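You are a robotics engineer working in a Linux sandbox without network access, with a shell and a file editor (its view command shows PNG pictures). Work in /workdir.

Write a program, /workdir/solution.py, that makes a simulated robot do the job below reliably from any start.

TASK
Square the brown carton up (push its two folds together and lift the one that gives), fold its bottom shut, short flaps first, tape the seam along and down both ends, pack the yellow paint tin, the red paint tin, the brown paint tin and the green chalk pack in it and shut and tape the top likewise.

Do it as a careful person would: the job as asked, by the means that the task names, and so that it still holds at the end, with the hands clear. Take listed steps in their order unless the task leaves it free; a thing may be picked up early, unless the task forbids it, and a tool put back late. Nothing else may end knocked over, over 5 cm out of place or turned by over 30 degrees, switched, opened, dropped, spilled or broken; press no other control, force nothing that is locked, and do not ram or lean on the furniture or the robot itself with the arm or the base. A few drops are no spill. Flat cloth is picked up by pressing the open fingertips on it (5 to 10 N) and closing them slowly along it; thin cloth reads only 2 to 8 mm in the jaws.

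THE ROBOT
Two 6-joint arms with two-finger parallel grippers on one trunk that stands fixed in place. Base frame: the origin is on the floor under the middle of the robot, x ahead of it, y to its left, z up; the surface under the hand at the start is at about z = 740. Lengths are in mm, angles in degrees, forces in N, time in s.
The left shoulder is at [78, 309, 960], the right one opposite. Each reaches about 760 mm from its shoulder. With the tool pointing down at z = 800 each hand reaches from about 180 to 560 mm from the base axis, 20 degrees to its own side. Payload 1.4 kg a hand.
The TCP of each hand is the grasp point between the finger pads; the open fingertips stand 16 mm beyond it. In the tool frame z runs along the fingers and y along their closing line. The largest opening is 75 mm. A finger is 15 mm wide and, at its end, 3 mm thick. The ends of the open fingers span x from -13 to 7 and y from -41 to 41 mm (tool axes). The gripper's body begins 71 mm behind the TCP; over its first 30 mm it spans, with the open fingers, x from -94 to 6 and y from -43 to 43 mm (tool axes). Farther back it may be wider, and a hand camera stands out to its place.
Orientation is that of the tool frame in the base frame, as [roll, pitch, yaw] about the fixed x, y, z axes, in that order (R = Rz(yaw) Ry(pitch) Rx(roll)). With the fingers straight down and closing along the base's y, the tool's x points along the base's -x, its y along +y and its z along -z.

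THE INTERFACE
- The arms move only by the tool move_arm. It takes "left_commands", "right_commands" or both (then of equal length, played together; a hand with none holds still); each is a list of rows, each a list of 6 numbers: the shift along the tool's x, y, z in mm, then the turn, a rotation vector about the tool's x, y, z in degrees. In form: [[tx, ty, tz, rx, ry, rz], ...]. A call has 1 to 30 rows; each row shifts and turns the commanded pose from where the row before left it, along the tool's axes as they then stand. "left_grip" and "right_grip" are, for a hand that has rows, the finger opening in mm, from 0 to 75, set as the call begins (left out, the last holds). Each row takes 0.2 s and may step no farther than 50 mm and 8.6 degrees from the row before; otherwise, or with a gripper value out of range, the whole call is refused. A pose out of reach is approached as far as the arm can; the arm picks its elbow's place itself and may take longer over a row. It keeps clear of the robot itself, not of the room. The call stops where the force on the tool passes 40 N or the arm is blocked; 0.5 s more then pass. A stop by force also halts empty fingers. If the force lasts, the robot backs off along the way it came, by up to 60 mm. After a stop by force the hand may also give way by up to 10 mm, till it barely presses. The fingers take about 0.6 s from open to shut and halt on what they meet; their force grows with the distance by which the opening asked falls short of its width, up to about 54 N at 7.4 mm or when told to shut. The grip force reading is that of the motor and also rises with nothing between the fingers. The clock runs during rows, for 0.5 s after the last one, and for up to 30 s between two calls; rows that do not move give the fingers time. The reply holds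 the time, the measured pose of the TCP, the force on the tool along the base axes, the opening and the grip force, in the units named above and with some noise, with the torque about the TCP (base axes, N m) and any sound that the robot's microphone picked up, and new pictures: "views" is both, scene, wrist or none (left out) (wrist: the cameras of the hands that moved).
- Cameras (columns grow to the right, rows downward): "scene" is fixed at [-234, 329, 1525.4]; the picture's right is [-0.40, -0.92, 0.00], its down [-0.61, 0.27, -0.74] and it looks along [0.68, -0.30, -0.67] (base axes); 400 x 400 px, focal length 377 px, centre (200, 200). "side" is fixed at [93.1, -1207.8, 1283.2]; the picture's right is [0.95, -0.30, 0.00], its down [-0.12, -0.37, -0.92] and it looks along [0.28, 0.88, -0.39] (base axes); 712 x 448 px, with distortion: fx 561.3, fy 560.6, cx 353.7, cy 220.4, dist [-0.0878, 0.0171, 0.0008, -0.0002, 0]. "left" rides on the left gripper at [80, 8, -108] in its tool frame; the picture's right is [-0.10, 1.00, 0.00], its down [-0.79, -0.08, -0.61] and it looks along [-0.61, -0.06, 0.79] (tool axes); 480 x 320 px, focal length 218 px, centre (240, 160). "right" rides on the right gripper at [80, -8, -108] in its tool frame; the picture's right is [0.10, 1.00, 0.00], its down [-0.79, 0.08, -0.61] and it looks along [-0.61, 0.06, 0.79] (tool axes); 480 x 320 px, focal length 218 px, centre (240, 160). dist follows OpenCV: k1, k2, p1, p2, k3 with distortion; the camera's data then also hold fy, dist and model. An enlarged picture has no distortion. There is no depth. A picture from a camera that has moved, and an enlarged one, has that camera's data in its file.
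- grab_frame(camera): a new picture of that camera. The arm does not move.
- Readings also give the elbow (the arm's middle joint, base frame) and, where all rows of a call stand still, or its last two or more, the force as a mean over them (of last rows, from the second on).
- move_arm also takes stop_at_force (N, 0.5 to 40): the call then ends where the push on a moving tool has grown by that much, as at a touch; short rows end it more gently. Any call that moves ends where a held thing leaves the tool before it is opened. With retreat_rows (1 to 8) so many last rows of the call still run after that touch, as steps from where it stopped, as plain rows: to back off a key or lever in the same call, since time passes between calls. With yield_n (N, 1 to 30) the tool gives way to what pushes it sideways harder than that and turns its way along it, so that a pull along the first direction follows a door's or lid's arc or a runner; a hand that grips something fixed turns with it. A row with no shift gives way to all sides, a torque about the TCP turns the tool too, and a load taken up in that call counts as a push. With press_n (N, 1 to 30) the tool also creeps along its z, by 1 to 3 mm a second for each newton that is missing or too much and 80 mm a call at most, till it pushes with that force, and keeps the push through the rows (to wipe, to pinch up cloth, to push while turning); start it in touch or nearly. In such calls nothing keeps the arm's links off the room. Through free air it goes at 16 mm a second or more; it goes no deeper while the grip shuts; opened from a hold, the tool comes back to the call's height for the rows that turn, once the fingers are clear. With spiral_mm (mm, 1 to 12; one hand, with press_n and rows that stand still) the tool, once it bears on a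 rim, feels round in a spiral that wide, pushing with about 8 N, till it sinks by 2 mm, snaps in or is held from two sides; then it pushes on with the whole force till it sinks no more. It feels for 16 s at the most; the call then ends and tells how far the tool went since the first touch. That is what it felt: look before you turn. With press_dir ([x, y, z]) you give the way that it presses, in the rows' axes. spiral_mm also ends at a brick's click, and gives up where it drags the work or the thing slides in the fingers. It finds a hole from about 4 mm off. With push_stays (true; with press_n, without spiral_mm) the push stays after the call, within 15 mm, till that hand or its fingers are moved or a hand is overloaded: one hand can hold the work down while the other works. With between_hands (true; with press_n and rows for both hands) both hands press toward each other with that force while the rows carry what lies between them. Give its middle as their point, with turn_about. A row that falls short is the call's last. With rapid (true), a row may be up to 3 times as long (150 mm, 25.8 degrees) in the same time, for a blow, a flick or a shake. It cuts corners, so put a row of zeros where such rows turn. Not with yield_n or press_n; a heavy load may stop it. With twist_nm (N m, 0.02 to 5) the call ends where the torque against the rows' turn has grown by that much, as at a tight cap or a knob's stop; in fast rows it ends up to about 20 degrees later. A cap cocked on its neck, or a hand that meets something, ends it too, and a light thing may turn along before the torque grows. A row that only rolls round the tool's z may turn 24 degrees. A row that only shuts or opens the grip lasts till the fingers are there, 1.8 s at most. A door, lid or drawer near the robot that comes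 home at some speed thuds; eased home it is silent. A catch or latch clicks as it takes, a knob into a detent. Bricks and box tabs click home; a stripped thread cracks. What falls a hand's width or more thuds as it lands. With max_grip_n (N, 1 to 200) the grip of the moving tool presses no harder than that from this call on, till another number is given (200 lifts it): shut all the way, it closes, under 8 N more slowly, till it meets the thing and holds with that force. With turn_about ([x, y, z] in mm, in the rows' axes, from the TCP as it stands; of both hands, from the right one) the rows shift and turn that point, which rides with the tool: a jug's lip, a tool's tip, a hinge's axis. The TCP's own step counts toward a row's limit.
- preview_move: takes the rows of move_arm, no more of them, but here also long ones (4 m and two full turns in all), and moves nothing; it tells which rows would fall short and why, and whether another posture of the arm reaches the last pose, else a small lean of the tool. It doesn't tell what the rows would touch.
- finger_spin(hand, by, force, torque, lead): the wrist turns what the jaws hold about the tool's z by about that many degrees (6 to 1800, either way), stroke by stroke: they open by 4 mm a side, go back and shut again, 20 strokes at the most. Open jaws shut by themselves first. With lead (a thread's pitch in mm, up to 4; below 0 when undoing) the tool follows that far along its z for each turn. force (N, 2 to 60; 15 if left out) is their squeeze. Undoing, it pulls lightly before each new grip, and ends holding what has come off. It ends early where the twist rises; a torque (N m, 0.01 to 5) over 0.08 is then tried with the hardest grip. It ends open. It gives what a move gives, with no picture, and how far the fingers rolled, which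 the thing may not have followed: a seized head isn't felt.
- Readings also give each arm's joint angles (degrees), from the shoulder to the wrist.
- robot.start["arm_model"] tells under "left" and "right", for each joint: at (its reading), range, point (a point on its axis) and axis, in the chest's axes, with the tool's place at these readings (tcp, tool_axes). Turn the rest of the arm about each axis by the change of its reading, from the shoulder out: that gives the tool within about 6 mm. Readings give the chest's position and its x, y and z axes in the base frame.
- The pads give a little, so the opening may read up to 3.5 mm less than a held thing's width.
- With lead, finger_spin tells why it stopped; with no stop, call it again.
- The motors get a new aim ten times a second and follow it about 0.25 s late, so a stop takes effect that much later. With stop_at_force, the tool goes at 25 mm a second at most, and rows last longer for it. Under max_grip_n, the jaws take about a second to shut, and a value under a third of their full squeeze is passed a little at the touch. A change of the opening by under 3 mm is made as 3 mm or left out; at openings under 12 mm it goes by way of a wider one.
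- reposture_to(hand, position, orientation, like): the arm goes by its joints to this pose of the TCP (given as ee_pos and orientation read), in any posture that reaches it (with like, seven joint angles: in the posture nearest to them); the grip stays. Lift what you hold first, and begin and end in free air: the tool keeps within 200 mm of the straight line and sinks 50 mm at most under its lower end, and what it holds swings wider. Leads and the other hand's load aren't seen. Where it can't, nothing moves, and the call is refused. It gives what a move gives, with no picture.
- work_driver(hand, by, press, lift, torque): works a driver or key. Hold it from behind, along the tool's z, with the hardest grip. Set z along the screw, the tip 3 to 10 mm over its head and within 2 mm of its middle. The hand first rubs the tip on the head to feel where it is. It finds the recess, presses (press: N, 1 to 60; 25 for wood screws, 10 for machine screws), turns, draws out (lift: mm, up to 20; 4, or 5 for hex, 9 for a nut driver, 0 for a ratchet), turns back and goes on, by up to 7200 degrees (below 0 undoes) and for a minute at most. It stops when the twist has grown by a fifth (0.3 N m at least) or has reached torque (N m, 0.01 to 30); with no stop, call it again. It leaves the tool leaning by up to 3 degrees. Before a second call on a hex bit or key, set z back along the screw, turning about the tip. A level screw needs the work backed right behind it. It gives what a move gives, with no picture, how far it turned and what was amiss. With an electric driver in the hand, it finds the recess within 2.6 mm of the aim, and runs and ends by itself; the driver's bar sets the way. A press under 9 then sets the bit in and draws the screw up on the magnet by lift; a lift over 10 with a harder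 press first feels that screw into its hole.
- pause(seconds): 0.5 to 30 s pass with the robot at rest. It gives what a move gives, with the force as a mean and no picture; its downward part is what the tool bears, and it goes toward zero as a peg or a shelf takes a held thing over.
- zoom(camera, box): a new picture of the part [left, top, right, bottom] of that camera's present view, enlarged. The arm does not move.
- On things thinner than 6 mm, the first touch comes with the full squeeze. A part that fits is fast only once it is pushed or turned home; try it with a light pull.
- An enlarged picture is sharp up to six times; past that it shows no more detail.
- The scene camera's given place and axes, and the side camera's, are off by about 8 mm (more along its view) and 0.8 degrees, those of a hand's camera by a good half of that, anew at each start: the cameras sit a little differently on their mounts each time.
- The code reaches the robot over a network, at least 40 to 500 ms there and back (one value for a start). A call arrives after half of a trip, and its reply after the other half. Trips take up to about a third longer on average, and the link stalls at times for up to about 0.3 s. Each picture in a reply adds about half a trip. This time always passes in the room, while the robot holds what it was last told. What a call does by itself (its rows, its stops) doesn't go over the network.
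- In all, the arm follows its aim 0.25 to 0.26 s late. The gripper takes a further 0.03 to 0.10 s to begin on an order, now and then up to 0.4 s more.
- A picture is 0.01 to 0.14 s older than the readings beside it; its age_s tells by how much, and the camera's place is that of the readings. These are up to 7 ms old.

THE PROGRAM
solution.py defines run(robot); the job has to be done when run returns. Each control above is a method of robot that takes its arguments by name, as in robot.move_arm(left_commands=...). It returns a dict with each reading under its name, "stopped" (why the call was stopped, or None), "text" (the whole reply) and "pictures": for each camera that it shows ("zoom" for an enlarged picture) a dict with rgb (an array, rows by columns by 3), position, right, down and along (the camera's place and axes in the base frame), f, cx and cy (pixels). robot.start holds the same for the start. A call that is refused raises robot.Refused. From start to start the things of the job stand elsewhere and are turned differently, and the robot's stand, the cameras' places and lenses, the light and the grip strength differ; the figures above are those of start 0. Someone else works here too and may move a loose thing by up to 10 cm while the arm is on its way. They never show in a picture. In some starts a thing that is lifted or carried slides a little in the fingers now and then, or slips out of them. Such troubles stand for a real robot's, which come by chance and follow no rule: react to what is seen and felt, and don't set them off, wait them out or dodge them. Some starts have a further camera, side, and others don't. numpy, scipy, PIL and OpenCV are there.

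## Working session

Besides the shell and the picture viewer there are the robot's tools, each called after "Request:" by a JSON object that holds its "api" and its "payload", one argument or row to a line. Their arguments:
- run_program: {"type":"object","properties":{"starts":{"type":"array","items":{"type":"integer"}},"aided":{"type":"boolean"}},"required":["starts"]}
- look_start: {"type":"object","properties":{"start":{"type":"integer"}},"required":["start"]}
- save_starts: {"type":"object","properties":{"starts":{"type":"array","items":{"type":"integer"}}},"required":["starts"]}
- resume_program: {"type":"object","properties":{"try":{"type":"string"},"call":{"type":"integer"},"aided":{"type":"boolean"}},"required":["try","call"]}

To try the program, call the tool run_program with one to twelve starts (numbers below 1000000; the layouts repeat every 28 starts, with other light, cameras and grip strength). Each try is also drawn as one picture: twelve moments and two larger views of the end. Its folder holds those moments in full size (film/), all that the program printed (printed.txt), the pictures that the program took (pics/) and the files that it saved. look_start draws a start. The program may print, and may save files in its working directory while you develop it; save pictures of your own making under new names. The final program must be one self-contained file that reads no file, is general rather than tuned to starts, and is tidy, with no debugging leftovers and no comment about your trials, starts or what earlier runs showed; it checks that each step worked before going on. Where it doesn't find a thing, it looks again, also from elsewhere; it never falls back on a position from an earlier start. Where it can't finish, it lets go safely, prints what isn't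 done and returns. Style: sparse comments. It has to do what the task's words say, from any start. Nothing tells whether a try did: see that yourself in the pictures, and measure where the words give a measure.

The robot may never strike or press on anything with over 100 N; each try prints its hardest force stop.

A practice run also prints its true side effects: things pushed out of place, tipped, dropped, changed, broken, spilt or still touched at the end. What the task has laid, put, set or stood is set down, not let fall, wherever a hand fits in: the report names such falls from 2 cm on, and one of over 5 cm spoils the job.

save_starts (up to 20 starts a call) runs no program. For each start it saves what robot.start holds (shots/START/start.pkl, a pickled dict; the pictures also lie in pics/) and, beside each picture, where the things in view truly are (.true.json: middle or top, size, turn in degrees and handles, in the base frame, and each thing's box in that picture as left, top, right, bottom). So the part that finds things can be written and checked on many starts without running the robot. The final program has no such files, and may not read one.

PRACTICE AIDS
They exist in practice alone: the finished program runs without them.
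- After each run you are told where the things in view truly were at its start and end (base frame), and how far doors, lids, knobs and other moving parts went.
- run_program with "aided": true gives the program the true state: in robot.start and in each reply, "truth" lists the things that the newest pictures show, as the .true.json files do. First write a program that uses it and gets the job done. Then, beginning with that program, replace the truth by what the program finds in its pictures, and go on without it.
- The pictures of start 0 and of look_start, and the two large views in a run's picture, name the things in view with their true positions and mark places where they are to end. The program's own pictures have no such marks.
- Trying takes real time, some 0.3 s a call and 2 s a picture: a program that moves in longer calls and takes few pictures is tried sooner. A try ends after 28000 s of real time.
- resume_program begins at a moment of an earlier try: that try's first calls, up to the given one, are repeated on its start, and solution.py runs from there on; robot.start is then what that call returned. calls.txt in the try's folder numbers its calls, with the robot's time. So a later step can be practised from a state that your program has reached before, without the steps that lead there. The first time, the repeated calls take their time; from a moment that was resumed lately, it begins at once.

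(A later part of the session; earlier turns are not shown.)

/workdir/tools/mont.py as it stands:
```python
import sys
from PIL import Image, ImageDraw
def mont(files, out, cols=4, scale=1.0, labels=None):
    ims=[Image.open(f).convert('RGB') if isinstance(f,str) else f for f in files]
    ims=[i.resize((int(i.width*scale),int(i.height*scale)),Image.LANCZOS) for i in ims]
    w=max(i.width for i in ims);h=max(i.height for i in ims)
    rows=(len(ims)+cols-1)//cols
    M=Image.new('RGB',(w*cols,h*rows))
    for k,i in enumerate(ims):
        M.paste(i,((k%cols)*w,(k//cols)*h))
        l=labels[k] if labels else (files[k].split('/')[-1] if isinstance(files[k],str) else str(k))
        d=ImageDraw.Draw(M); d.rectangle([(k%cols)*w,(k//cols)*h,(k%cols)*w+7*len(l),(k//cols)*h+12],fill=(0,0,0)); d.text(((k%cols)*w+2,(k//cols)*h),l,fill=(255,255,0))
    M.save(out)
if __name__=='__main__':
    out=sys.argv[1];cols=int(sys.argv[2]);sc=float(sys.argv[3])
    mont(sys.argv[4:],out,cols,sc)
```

View /workdir/scratch/a.png

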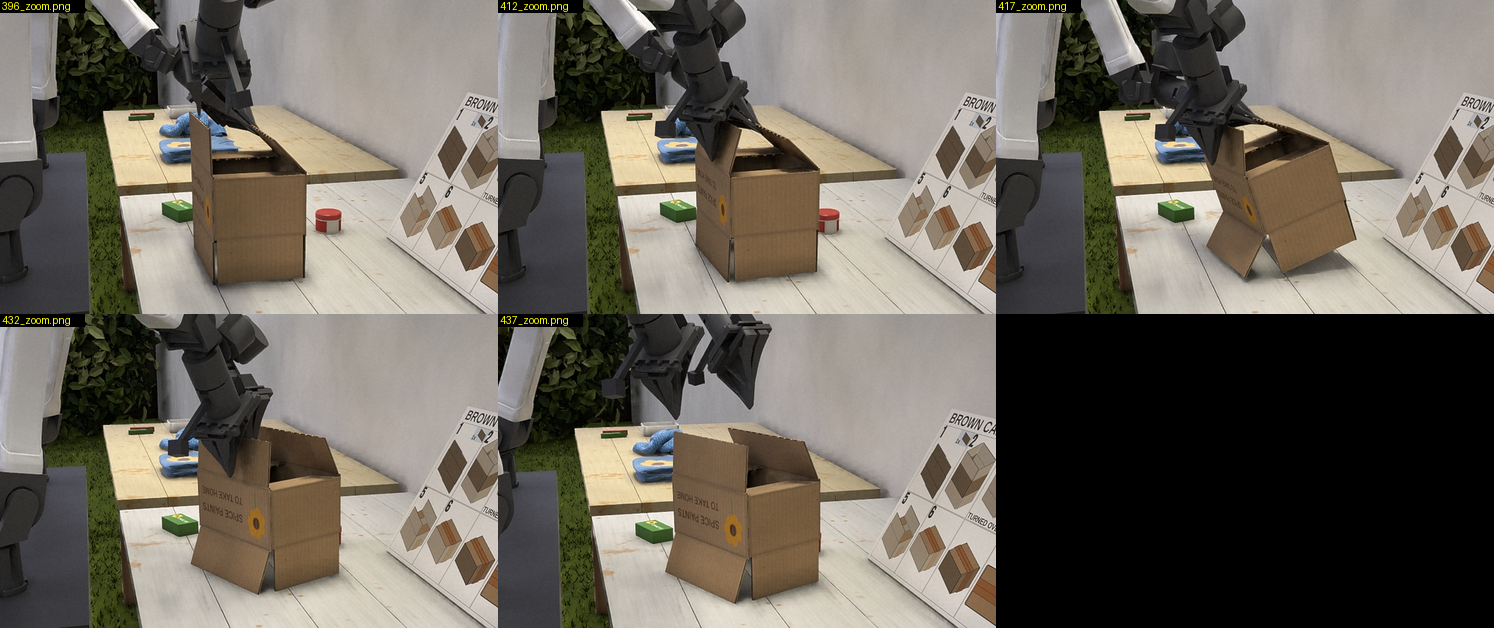

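```bash
cd /workdir; ls; ls dev src tools; wc -l src/*.py dev/*.py; cat tools/b.sh; cat tools/v.sh
```

```text
__pycache__
dev
pics
runs
scratch
shots
solution.py
src
start0
tools
dev:
dev.py
e1.py
e10.py
e11.py
e12.py
e13.py
e14.py
e15.py
e2.py
e3.py
e4.py
e5.py
e6.py
e7.py
e8.py
e9.py
f1.py
f10.py
f11.py
f2.py
f3.py
f4.py
f5.py
f6.py
f7.py
f8.py
f9.py
g1.py
g2.py
g3.py
kin.py
lib0.py
lib1.py
lib2.py

src:
10_base.py

tools:
b.sh
calfit.py
calfit2.py
geo.py
mont.py
tops.py
ut.py
v.sh
  357 src/10_base.py
   70 dev/dev.py
   16 dev/e1.py
   23 dev/e10.py
   23 dev/e11.py
   21 dev/e12.py
   18 dev/e13.py
   17 dev/e14.py
   17 dev/e15.py
    9 dev/e2.py
   12 dev/e3.py
   24 dev/e4.py
   15 dev/e5.py
   20 dev/e6.py
    7 dev/e7.py
   17 dev/e8.py
   21 dev/e9.py
   25 dev/f1.py
   14 dev/f10.py
   21 dev/f11.py
   30 dev/f2.py
   20 dev/f3.py
   23 dev/f4.py
   31 dev/f5.py
   28 dev/f6.py
   21 dev/f7.py
   23 dev/f8.py
   13 dev/f9.py
   16 dev/g1.py
   15 dev/g2.py
   13 dev/g3.py
   25 dev/kin.py
   60 dev/lib0.py
   56 dev/lib1.py
   85 dev/lib2.py
 1206 total
#!/bin/bash
cd /workdir; cat src/10_base.py dev/dev.py "$@" > solution.py; python3 -m py_compile solution.py
#!/bin/bash
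# v.sh cols scale pattern... : montage from the newest run (or $D)
cd /workdir; rm -f scratch/a.png; D=${D:-$(ls -dt runs/*/|head -1)}; c=$1; s=$2; shift 2; F=(); for p in "$@"; do F+=($(eval ls $D/pics/$p.png)); done
python3 tools/mont.py scratch/a.png $c $s "${F[@]}"
```

```bash
cd /workdir; cat src/10_base.py
```

```text
import cv2
import numpy as np
from scipy.ndimage import map_coordinates
from scipy.optimize import least_squares, minimize
from scipy.spatial.transform import Rotation

TABLE = 740.0
SIDE = {'left': 1, 'right': -1}
LIMITS = np.array([[-148, 173], [-88, 118], [37, 175], [-88, 88], [2, 178], [-118, 118]], float)
STIFFNESS = np.array([80, 80, 80, 10.5, 10.5, 10])
DOWN = np.diag([-1.0, 1.0, -1.0])
TIP = np.array([0.0, 0.0, 16.0])
UP = np.array([0.0, 0.0, 1.0])


class Trouble(Exception):
    pass


def V(*a):
    return np.array(a, float)


def unit(v):
    return v / np.linalg.norm(v, axis=-1, keepdims=True)


def sin(a):
    return np.sin(np.radians(a))


def cos(a):
    return np.cos(np.radians(a))


def atan(y, x):
    return np.degrees(np.arctan2(y, x))


def wrap(a, period=360):
    return (a + period / 2) % period - period / 2


def Rx(a):
    return np.array([[1, 0, 0], [0, cos(a), -sin(a)], [0, sin(a), cos(a)]])


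def Ry(a):
    return np.array([[cos(a), 0, sin(a)], [0, 1, 0], [-sin(a), 0, cos(a)]])


def Rz(a):
    return np.array([[cos(a), -sin(a), 0], [sin(a), cos(a), 0], [0, 0, 1]])


def turn(vector):
    return cv2.Rodrigues(np.radians(np.array(vector, float)))[0]


def rotvec(R):
    return Rotation.from_matrix(R).as_rotvec(degrees=True)


class Pose:
    """A frame, with the force (N) and moment (N m) that a hand is to exert there."""

    def __init__(self, p, R=np.eye(3), wrench=np.zeros(6)):
        self.p, self.R, self.wrench = np.array(p, float), R, wrench

    def __matmul__(self, other):
        return Pose(self.p + self.R @ other.p, self.R @ other.R)

    def __call__(self, *point):
        return np.asarray(point[0] if len(point) == 1 else point, float) @ self.R.T + self.p

    def inverse(self):
        return Pose(-self.R.T @ self.p, self.R.T)

    def moved(self, *by):
        return Pose(self.p + (by[0] if len(by) == 1 else V(*by)), self.R, self.wrench)

    def pushing(self, force, at=TIP):
        force = np.asarray(force, float)
        return Pose(self.p, self.R, self.wrench + np.r_[force, np.cross(self.R @ at / 1000, force)])

    def toward(self, other, t):
        return Pose(self.p + t * (other.p - self.p), turn(t * rotvec(other.R @ self.R.T)) @ self.R,
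                    self.wrench + t * (other.wrench - self.wrench))


def place(point, R, at=TIP):
    return Pose(point - R @ np.asarray(at, float), R)


# ---------------------------------------------------------------- arms

def chain(side, q):
    s = SIDE[side]
    base = V(60, 300 * s, 960)
    R = Rz(-s * q[0])
    points, axes = [base, base + 20 * R[:, 0]], [-s * UP] + [R[:, 1]] * 3
    for angle, link in zip(q[1:4], ((0, 0, 264), (-60, 0, 245), (0, 0, 74))):
        R = R @ Ry(angle)
        points.append(points[-1] + R @ link)
    axes.append(-s * R[:, 0])
    R = R @ Rx(-s * (q[4] - 90)) @ Rz(-s * q[5])
    points.append(points[-1])
    axes.append(-s * R[:, 2])
    return Pose(points[-1] + R @ (44, 0, 166.3), R), np.array(points), np.array(axes)


def fk(side, q):
    return chain(side, q)[0]


def ik(side, pose):
    s = SIDE[side]
    wrist = pose(-44, 0, -166.3) - V(60, 300 * s, 960)
    bearing = atan(wrist[1], wrist[0])
    M = Rz(-bearing) @ pose.R
    yaw = -np.degrees(np.arcsin(np.clip(M[1, 2], -1, 1)))
    pitch = wrap(atan(M[0, 2], M[2, 2]) - 120) + 120
    N = Rx(-yaw) @ Ry(-pitch) @ M
    x, y = np.hypot(*wrist[:2]) - 20 - 74 * sin(pitch), wrist[2] - 74 * cos(pitch)
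    upper, fore = 264, np.hypot(60, 245)
    c = (x * x + y * y - upper ** 2 - fore ** 2) / (2 * upper * fore)
    bend = np.degrees(np.arccos(np.clip(c, -1, 1)))
    shoulder = atan(x, y) - atan(fore * sin(bend), upper + fore * cos(bend))
    elbow = bend + 13.76 - 200 * max(0, c - 1)
    return V(-s * bearing, shoulder, elbow, pitch - shoulder - elbow, 90 - s * yaw, -s * atan(N[1, 0], N[0, 0]))


def torques(side, q, wrench):
    tool, points, axes = chain(side, q)
    return (axes * (np.cross((tool.p - points) / 1000, wrench[:3]) + wrench[3:])).sum(1)


def slack(q):
    return float(np.minimum(q - LIMITS[:, 0], LIMITS[:, 1] - q).min())


FINGER = np.array([[0, 2, 11, 6], [-2, 3, -2, 8], [-7, 5, -18, 12], [-12, 8, -38, 18], [-45, 4, -42, 14],
                   [-75, 4, -52, 13], [-92, 4, -58, 9]], float)
PALM = np.array([[x, y, -76, 22] for x in (-14, -44, -74) for y in (-23, 23)] +
                [[-44, 0, z, 33] for z in (-110, -140, -170)] +
                [[25, 0, -100, 12], [55, 0, -106, 12], [87, 0, -115, 28]], float)


def hand_balls(width):
    finger, palm = FINGER + (0, width / 2, 0, 0), PALM * (1, 1 + width / 110, 1, 1)
    return np.vstack([finger, finger * (1, -1, 1, 1), palm])


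def balls(side, q, hand):
    """The hand and the arm as rows of centre and radius."""
    tool, p, axes = chain(side, q)
    out = SIDE[side] * axes[4]
    arm = [p[4] + 50 * out, p[4] + 85 * out, (p[3] + p[4]) / 2 + 60 * out, p[3]]
    arm += [p[2] + k * (p[3] - p[2]) for k in (0, 0.25, 0.5, 0.75)]
    return np.c_[np.vstack([tool(hand[:, :3]), arm]), np.r_[hand[:, 3], 35, 35, 30, 45, 60, 55, 50, 45]]


class Block:
    def __init__(self, pose, *half):
        self.pose, self.half = pose, V(*half)

    def gap(self, balls):
        d = np.abs((balls[:, :3] - self.pose.p) @ self.pose.R) - self.half
        return (np.linalg.norm(np.maximum(d, 0), axis=1) + np.minimum(d.max(1), 0) - balls[:, 3]).min()


def gap_between(a, b):
    return (np.linalg.norm(a[:, None, :3] - b[None, :, :3], axis=2) - a[:, None, 3] - b[None, :, 3]).min()


def find_way(start, goal, gap, room=25):
    """Joint postures from start to goal that keep clear, by two random trees grown toward each other."""
    ends = [(q, min(gap(q) - 3, room)) for q in (start, goal)]

    def free(a, b):
        n = int(np.abs(b - a).max() / 2.5) + 1
        for k in np.random.default_rng(n).permutation(n):
            q = a + (b - a) * (k + 1) / n
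            if gap(q) < min([room] + [g + max(0, np.abs(q - e).max() - 8) for e, g in ends]):
                return False
        return True

    if free(start, goal):
        return [goal]
    rng = np.random.default_rng(0)
    trees = [[[start]], [[goal]]]
    for i in range(1500):
        own, other = trees[i % 2], trees[1 - i % 2]
        aim = np.clip(start + (goal - start) * rng.random() + rng.normal(0, 15 + i / 20, 6), *(LIMITS + (4, -4)).T)
        near = min(own, key=lambda way: np.linalg.norm(way[-1] - aim))
        q = near[-1] + (aim - near[-1]) * min(1, 35 / np.linalg.norm(aim - near[-1]))
        if not free(near[-1], q):
            continue
        own.append(near + [q])
        link = min(other, key=lambda way: np.linalg.norm(way[-1] - q))
        if free(q, link[-1]):
            rest = (own[-1] + link[::-1])[::1 - 2 * (i % 2)]
            way = [start]
            while len(rest) > 1:
                rest = rest[next(k for k in range(len(rest) - 1, 0, -1) if k == 1 or free(rest[0], rest[k])):]
                way.append(rest[0])
            return way[1:]
    raise Trouble('no clear way for the arm')


class Arm:
    def __init__(self, side, reply):
        self.side = side
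        self.offset, self.base, self.tool = np.zeros(6), np.zeros(3), np.zeros(3)
        self.friction = V(0.5, 0.55, 0.5, 0.3, 0.3, 0.3)
        self.load, self.held = None, np.zeros((0, 4))
        self.read(reply)
        self.reset()

    def read(self, reply):
        h = self.side
        R = Rotation.from_euler('xyz', reply[h + '_orientation'], degrees=True).as_matrix()
        self.reading = Pose(reply[h + '_ee_pos'], R)
        self.q = ik(h, self.reading)
        self.force = np.array(reply.get(h + '_mean force', reply[h + '_contact_force']), float)
        self.width = reply[h + '_gripper_width']

    def reset(self):
        self.command, self.aim = self.reading, self.pose
        self.q_aim, self.heading, self.bias = self.q, np.zeros(6), np.zeros(6)

    def true(self, q):
        pose = fk(self.side, q + self.offset)
        return Pose(pose(self.tool) + self.base, pose.R)

    @property
    def pose(self):
        return self.true(self.q)

    def joints(self, pose):
        return ik(self.side, Pose(pose(-self.tool) - self.base, pose.R)) - self.offset

    def steer(self, pose):
        """The command that makes the soft joints rest at this pose under its wrench, their load and friction."""
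        if self.load:
            pose = pose.pushing(self.load[0] * UP, self.load[1])
        q = self.joints(pose)
        self.worst = min(getattr(self, 'worst', (99,)), (slack(q), *q.round()))  #DEV
        if slack(q) < -15:
            raise Trouble('out of reach')
        q = np.clip(q, *LIMITS.T)
        self.heading = np.clip(self.heading + (q - self.q_aim) / 0.3, -1, 1)
        self.bias = self.bias * np.exp(-np.abs(q - self.q_aim).max() / 30)
        self.q_aim = q
        q = q + self.bias + self.heading * self.friction + np.degrees(torques(self.side, q, pose.wrench) / STIFFNESS)
        return fk(self.side, np.clip(q, *LIMITS.T))

    def trim(self):
        error = self.q_aim - self.q
        wrong = np.abs(error) > 0.06
        self.heading = np.where(wrong & (self.heading * np.sign(error) < 0.6), 0.6 * np.sign(error), self.heading)
        self.bias = np.clip(self.bias + wrong * error, -2.5, 2.5)

    def row(self, command):
        step = self.command.inverse() @ command
        self.command = command
        return np.r_[step.p, rotvec(step.R)]


class Body:
    def __init__(self, robot):
        self.robot, self.reply = robot, robot.start
        self.arms = {h: Arm(h, robot.start) for h in SIDE}
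        self.left, self.right = self.arms['left'], self.arms['right']
        self.blocks = {}

    def take(self, reply):
        self.reply = reply
        for arm in self.arms.values():
            arm.read(reply)
        return reply

    def move(self, left=None, right=None, step=30.0, swing=6.0, rest=0, **options):
        """Leads the hands through their poses in step. Returns False if the call was stopped."""
        ways = {h: list(w) if isinstance(w, (list, tuple)) else [w]
                for h, w in (('left', left), ('right', right)) if w is not None}
        for h in SIDE:
            if h + '_grip' in options:
                ways.setdefault(h, [self.arms[h].aim])
        commands = {h: [] for h in ways}
        for i in range(max(map(len, ways.values()))):
            legs = {h: (self.arms[h].aim, w[min(i, len(w) - 1)]) for h, w in ways.items()}
            n = int(np.ceil(max(max(np.linalg.norm(b.p - a.p) / step, np.linalg.norm(rotvec(b.R @ a.R.T)) / swing,
                                    np.linalg.norm((b.wrench - a.wrench)[:3]) / 3, 1) for a, b in legs.values())))
            for h, (a, b) in legs.items():
                commands[h] += [self.arms[h].steer(a.toward(b, k / n)) for k in range(1, n + 1)]
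                self.arms[h].aim = b
        return self.send(commands, rest, **options)

    def gap(self, side, width=None, ignore=()):
        """How far a posture keeps from the table, the things and the other arm."""
        arm, other = self.arms[side], self.arms['left' if side == 'right' else 'right']
        hand = np.vstack([hand_balls(arm.width if width is None else width), arm.held])
        shift = np.r_[arm.base, 0]
        others = balls(other.side, other.q + other.offset, np.vstack([hand_balls(other.width), other.held]))
        blocks = [block for name, block in self.blocks.items() if name not in ignore]

        def gap(q):
            own = balls(side, q + arm.offset, hand) + shift
            found = [(own[:, 2] - own[:, 3]).min() - TABLE] + [block.gap(own) for block in blocks]
            return min(found + ([] if 'arm' in ignore else [gap_between(own, others) - 10]))
        return gap

    def travel(self, side, pose, grip=None, ignore=(), **options):
        arm = self.arms[side]
        goal = np.clip(arm.joints(pose), *LIMITS.T)
        way = [arm.q_aim] + find_way(arm.q_aim, goal, self.gap(side, max(arm.width, grip or 0), ignore))
        poses = []
        for a, b in zip(way, way[1:]):
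            n = int(max(np.abs(b - a).max() / 7, np.linalg.norm(arm.true(b).p - arm.true(a).p) / 40)) + 1
            poses += [arm.true(a + (b - a) * k / n) for k in range(1, n + 1)]
        if grip is not None:
            options[side + '_grip'] = grip
        return self.move(**{side: poses}, step=48, swing=8.3, **options)

    def settle(self, *hands, within=0.7):
        """Takes out what the joints fall short of their aim in free air."""
        for _ in range(5):
            arms = [a for a in map(self.arms.get, hands) if np.linalg.norm(a.pose.p - a.aim.p) > within]
            if not arms:
                break
            for arm in arms:
                arm.trim()
            self.move(**{arm.side: arm.aim for arm in arms})

    def send(self, commands, rest=0, **options):
        rows = {h: [] for h in commands}
        for poses in zip(*commands.values()):
            starts = [self.arms[h].command for h in commands]
            n = int(np.ceil(max(max(np.linalg.norm(b.p - a.p) / 49, np.linalg.norm(rotvec(b.R @ a.R.T)) / 8.4, 1)
                                for a, b in zip(starts, poses))))
            for h, a, b in zip(commands, starts, poses):
                rows[h] += [self.arms[h].row(a.toward(b, k / n)).tolist() for k in range(1, n + 1)]
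        for h in rows:
            rows[h] += [[0.0] * 6] * rest
        count = len(next(iter(rows.values())))
        views = options.pop('views', None)
        for i in range(0, count, 30):
            if views and i + 30 >= count:
                options['views'] = views
            reply = self.take(self.robot.move_arm(**{h + '_commands': r[i:i + 30] for h, r in rows.items()}, **options))
            if reply['stopped']:
                print('STOP', reply['stopped'])  #DEV
                for h in rows:
                    self.arms[h].reset()
                return False
        return True
```

```bash
cd /workdir; cat dev/dev.py dev/lib2.py dev/g3.py
```

```text
import pickle, os, copy
np.set_printoptions(precision=1, suppress=True, linewidth=200)
CAL6={'right':dict(offset=V(-0.34,0.21,0.34,1.38,-0.88,1.85),tool=V(2.5,-1,0),base=V(12.29,-2.78,-2.29)),
      'left':dict(offset=V(-0.4,-0.81,1.12,-1.98,0.08,-2.24),tool=V(6,1,-1),base=V(-5.69,1.11,0.51))}
class Counter:
    def __init__(s,robot,n=0): s._r=robot; s.n=n; s.start=robot.start; s.Refused=robot.Refused
    def __getattr__(s,k):
        f=getattr(s._r,k)
        def g(**kw):
            r=f(**kw); s.n+=1; return r
        return g
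def dump(o):
    if isinstance(o,Pose): return ('POSE',o.p,o.R,o.wrench)
    if isinstance(o,dict): return {k:dump(v) for k,v in o.items()}
    return o
def undump(o):
    if isinstance(o,tuple) and len(o)==4 and isinstance(o[0],str) and o[0]=='POSE': return Pose(*o[1:])
    if isinstance(o,dict): return {k:undump(v) for k,v in o.items()}
    return o
class Dev(Body):
    def __init__(s,robot,state=None,cal=CAL6):
        super().__init__(Counter(robot,state[1] if state else 0)); s.states={}; s.keep={}; s.jlog=[]; s.top=911.5
        for h,a in s.arms.items(): a.__dict__.update(cal[h]); a.reset()
        if state:
            s.states={k:v for k,v in pickle.load(open(f'/workdir/runs/{state[0]}/states.pkl','rb')).items() if k<=state[1]}
            st=undump(s.states[max(s.states)]); s.keep=st['keep']
            for h,a in s.arms.items(): a.__dict__.update(st[h])
    def send(s,commands,rest=0,say=False,tr=False,**o):
        ok=super().send(commands,rest,**o)
        s.states[s.robot.n]=dump(dict(keep=dict(s.keep),**{h:dict(a.__dict__) for h,a in s.arms.items()})); pickle.dump(s.states,open('states.pkl','wb'))
        for h in commands:
            a=s.arms[h]; w=a.__dict__.pop('worst',(99,))
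            if w[0]<1: print('  LIMIT',s.robot.n,h,V(*w))
            s.jlog.append((h,a.q-a.q_aim,a.heading,a.aim.wrench))
            if say: print(' ',s.robot.n,h[0],'p',a.pose.p,'err',a.pose.p-a.aim.p,'rot',rotvec(a.pose.R@a.aim.R.T),'F',a.force,'w',a.width)
        for l in s.reply['text'].split('\n'):
            if 'ound' in l or 'heard' in l: print('  ',s.robot.n,l)
        pickle.dump(s.jlog,open('jlog.pkl','wb'))
        if tr: s.truth()
        return ok
    def truth(s,cams=('side',),say=True):
        s.th=getattr(s,'th',{}); o={}
        for c in cams:
            for t in s.robot.grab_frame(camera=c).get('truth',[]):
                n=t['name'].replace('brown carton ',''); s.th[n]=t
                if 'now' in t:
                    if n in('left wall','right wall'): o['th']=f"th={t['now']:.0f}"
                    elif 'flap' in n and abs(t['now'])>2.5: o[n]=''.join(w[0] for w in n.replace('back','k').split()[:2])+f"={t['now']:.0f}"
                elif n in('inside','red tape gun'): pass
                elif n in('brown carton',): o[n]=f"{n[:5]}{[int(x) for x in t.get('centre',t.get('top'))]}y{t['yaw']:.0f}t{t.get('tilt','')}"
                elif 'tin' not in n and 'chalk' not in n and 'leaflet' not in n: o[n]=str(t)
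        if say: print('  T',s.robot.n,*sorted(o.values()))
        return s.th
    def carton(s,say=False):
        t=s.truth(('side','scene'),say); g=lambda n: V(*t[n]['centre'])
        s.blocks.update({n:Block(Pose(x['centre'],Rz(x['yaw'])),*V(*x['size'])/2) for n,x in t.items() if 'tin' in n or 'chalk' in n or 'gun' in n})
        u=unit(g('right wall')-g('left wall')); c=(g('right wall')+g('left wall'))/2; n=unit(g('back wall')-g('brown carton')); n=unit(n-u*(n@u))
        return Pose(c,np.c_[u,np.cross(n,u),n])
    def zoom(s,cam,P,half):
        pic=s.robot.start['pictures'].get(cam) or pickle.load(open('/workdir/shots/6/start.pkl','rb'))['pictures'][cam]
        d=P-pic['position']; z=d@pic['along']; u=V(pic['cx']+pic['f']*(d@pic['right'])/z,pic['cy']+pic['f']*(d@pic['down'])/z)
        H,W=pic['rgb'].shape[:2]; hy=half*pic['f']/z; hx=hy*W/H
        return s.robot.zoom(camera=cam,box=[int(max(0,u[0]-hx)),int(max(0,u[1]-hy)),int(min(W,u[0]+hx)),int(min(H,u[1]+hy))])
def upper(b,say=True):
    B=b.carton(say); s=np.sign(B.R[2,1]); yaw=atan(B.R[1,0],B.R[0,0]); yaw=wrap(yaw+70,180)-70
    W=Pose(B(0,s*50.5,0),Rz(yaw)); 
    if say: print('  W',W.p,round(yaw,1),'tilt',round(float(np.degrees(np.arccos(min(1,abs(B.R[2,1]))))),1))
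    return W
def hand(heading,tilt): return Rz(heading)@Ry(-tilt)@DOWN
def pinch(s,along,beta,flip,bend=0,depth=54):
    d=V(0,-s*sin(bend),cos(bend)); y=V(0,cos(bend),s*sin(bend))*flip; t=V(1,0,0)
    z=-(d*cos(beta)+t*sin(beta))
    return Pose(V(along,s*71.7,0)+d*depth,np.c_[np.cross(y,z),y,z])
def yawof(W): return atan(W.R[1,0],W.R[0,0])
def hold(b,side,W,s=-1,beta=45):
    k=SIDE[side]; G=pinch(s,-50*k,-beta*k,k); g=W@G
    b.travel(side,g@Pose((0,0,-65)),60); b.move(**{side:g},step=15); b.move(**{side:[g]*3,side+'_grip':0},say=1)
    return G
def letgo(b,side):
    g=b.arms[side].aim
    b.move(**{side:[g]*2,side+'_grip':40}); b.move(**{side:g@Pose((0,0,-70))})


def fold_short(b,side,G,e,a0=0,deep=168):
    s=-SIDE[side]; other='left' if side=='right' else 'right'; arm,holder=b.arms[side],b.arms[other]
    held=holder.aim; W0=held@G.inverse(); yaw=yawof(W0); W0=Pose((*W0.p[:2],b.top),Rz(yaw)); PT=V(-3,0,16)
    def box(): return W0.moved(*(holder.pose.p-held.p)[:2],0)
    nrm=lambda a: W0.R@V(s*cos(a),0,sin(a))
    rot=lambda a: hand(yaw+90+s*np.interp(a,[0,60],[78,88]),np.interp(a,[0,90,130,165],[35,30,20,5]))
    off=lambda a: nrm(a)*(3.5+10*abs(nrm(a)@rot(a)[:,0]))
    def tip(a,out=0,F=0):
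        r=np.interp(a,[0,90,140],[58,54,50])
        p=V(s*100,e,-3.5)+V(-s*sin(a),0,cos(a))*r
        return place(box()(p)+off(a)+nrm(a)*out,rot(a),PT).pushing(-F*nrm(a))
    b.travel(side,tip(a0,30),0); b.settle(side)
    a=a0; F=2.5; hist=[]
    for i in range(20):
        g=min(a+20,deep)
        b.move(**{side:tip(g,0,F),other:held.pushing(F*nrm(g)*V(1,1,0),V(0,0,0))},step=12)
        p=box().inverse()(arm.pose(PT)-off(g))-V(s*100,0,-3.5); a=wrap(atan(-s*p[0],p[2])-90)+90
        lag=(arm.pose(PT)-arm.aim(PT))@nrm(g); print('   g %.0f a %.0f r %.0f F %.1f lag %.1f'%(g,a,np.hypot(p[0],p[2]),F,lag),box().p-W0.p,end=''); b.truth()
        F=np.clip(F+0.2*lag,0,12)
        hist.append(a)
        if a>deep-4 or (a>150 and F>6 and a-hist[-2]<3) or (F>11 and a-hist[-3]<3): break
    b.zoom('side',W0.p,250)
    b.move(**{side:[tip(a) for a in (150,135,120,100,85)]+[tip(85).moved(0,0,90)],other:held},step=15); upper(b); b.zoom('side',W0.p,250)

def held_at(b,side,s=-1):
    W=upper(b); c=V(*b.th['brown carton' if s<0 else 'back wall']['centre']); W=Pose((*(c-s*W.R[:,1]*71.7)[:2],b.top),W.R); b.blocks['box']=Block(W.moved(0,0,-50),108,80,122)
    return W.inverse()@b.arms[side].pose
def fold_long(b,W,a0=0,deep=88):
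    yaw=yawof(W); PT=V(-3,0,16); S={'left':1,'right':-1}
    nrm=lambda s,a: W.R@V(0,s*cos(a),sin(a))
    def tip(h,a,out=0,F=0):
        s=S[h]; r=np.interp(a,[0,90],[56,46])
        p=V(-s*np.interp(a,[30,80],[0,15]),s*70,0)+V(0,-s*sin(a),cos(a))*r
        return place(W(p)+nrm(s,a)*(8+out),hand(yaw+90-s*80,np.interp(a,[0,60],[50,55])),PT).pushing(-F*nrm(s,a))
    for h in S: b.travel(h,tip(h,a0,30),0)
    b.settle(*S)
    a=a0; F=0; hist=[]
    for i in range(20):
        g=min(a+12,deep)
        b.move(**{h:tip(h,g,0,F) for h in S},step=12); A=[]; L=[]
        for h,s in S.items():
            arm=b.arms[h]; p=W.inverse()(arm.pose(PT)-8*nrm(s,g))-V(0,s*70,0); A.append(max(0,atan(-s*p[1],p[2]))); L.append((arm.pose(PT)-arm.aim(PT))@nrm(s,g))
        a=np.mean(A); print('   g %.0f F %.1f'%(g,F),V(*A),V(*L),end=''); b.truth()
        F=np.clip(F+0.2*np.mean(L),0,14); hist.append(a)
        if i%3==2: b.zoom('side',W.p,250)
        if a>deep-4 or (F>12 and a-hist[-3]<3): break
    b.zoom('scene',W.p,200); b.zoom('side',W.p,250)
    b.move(**{h:[tip(h,a) for a in (70,55,45)]+[tip(h,45,20).moved(0,0,40)] for h in S},step=12); upper(b); b.zoom('side',W.p,250)
def block(b,W): b.blocks['box']=Block(W.moved(0,0,-50),108,80,122)
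PT=V(-3,0,16)
def hinge(W,name):
    yaw,d,z={'front':(0,70,0),'right':(90,100,-3.5),'back':(180,70,0),'left':(270,100,-3.5)}[name]
    return W@Pose((0,0,z),Rz(yaw))@Pose((0,-d,0))
def push_flap(b,side,H,e,rot,a0,deep,F=2.5,hold=None,r=(58,54,50)):
    arm=b.arms[side]; holder=b.arms.get(hold); held=holder.aim if hold else None; p0=holder.pose.p if hold else None
    now=lambda: H.moved(*(holder.pose.p-p0)[:2],0) if hold else H
    nrm=lambda a: H.R@V(0,-cos(a),sin(a))
    off=lambda a: nrm(a)*(3.5+10*abs(nrm(a)@rot(a)[:,0])+3*abs(nrm(a)@rot(a)[:,1]))
    def tip(a,out=0,F=0):
        rr=np.interp(a,[0,90,140],r)
        return place(now()(e,rr*sin(a),rr*cos(a))+off(a)+nrm(a)*out,rot(a),PT).pushing(-F*nrm(a))
    b.travel(side,tip(a0,30),0,ignore=('box',) if a0>20 else ()); b.settle(side)
    a=a0; hist=[]
    for i in range(20):
        g=min(a+20,deep)
        b.move(**{side:tip(g,0,F)},**({hold:held.pushing(F*nrm(g)*V(1,1,0),V(0,0,0))} if hold else {}),step=12)
        p=now().inverse()(arm.pose(PT)-off(g)); a=wrap(atan(p[1],p[2])-90)+90
        lag=(arm.pose(PT)-arm.aim(PT))@nrm(g); print('   g %.0f a %.0f r %.0f F %.1f lag %.1f'%(g,a,np.hypot(p[1],p[2]),F,lag),now().p-H.p,end=''); b.truth()
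        F=np.clip(F+0.2*lag,0,12); hist.append(a)
        if a>deep-4 or (F>9 and i>2 and a-hist[-2]<3): break
    return tip
def run(robot):
    b=Dev(robot,('046_start6',339))
    W=upper(b); block(b,W); yaw=yawof(W)
    G=lambda a: W@pinch(1,-76,-62,1,a)
    b.travel('left',G(0)@Pose((0,0,-50))if 0 else G(0).moved(0,0,45),60); b.move(left=G(0),step=15); b.move(left=[G(0)]*3,left_grip=0,say=1,tr=1)
    b.move(left=[G(a) for a in (15,30,45)],step=10,swing=4,say=1); upper(b); b.zoom('side',W.p,250)
    b.blocks['box']=Block(W.moved(0,0,-50),100,74,122)
    tip=push_flap(b,'right',hinge(W,'front'),25,lambda a: hand(yaw+135,38),0,92,4,'left',(58,52,50)); b.zoom('side',W.p,250)
    b.move(left=G(65),step=10,swing=4,say=1); upper(b); b.zoom('side',W.p,250)
    b.move(left=G(38),step=10,swing=4)
    b.move(left=[b.left.aim]*2,left_grip=14); b.move(left=b.left.aim@Pose((0,0,-50)),tr=1)
    tl=push_flap(b,'left',hinge(W,'back'),40,lambda a: hand(yaw+25,45),35,92,3,None,(55,50,50)); b.zoom('side',W.p,250)
    b.move([tl(70),tl(50),tl(45,20),tl(45,20).moved(0,0,50)],[tip(70),tip(50),tip(45,20),tip(45,20).moved(0,0,50)],step=15); W=upper(b);  b.zoom('side',W.p,250)
```

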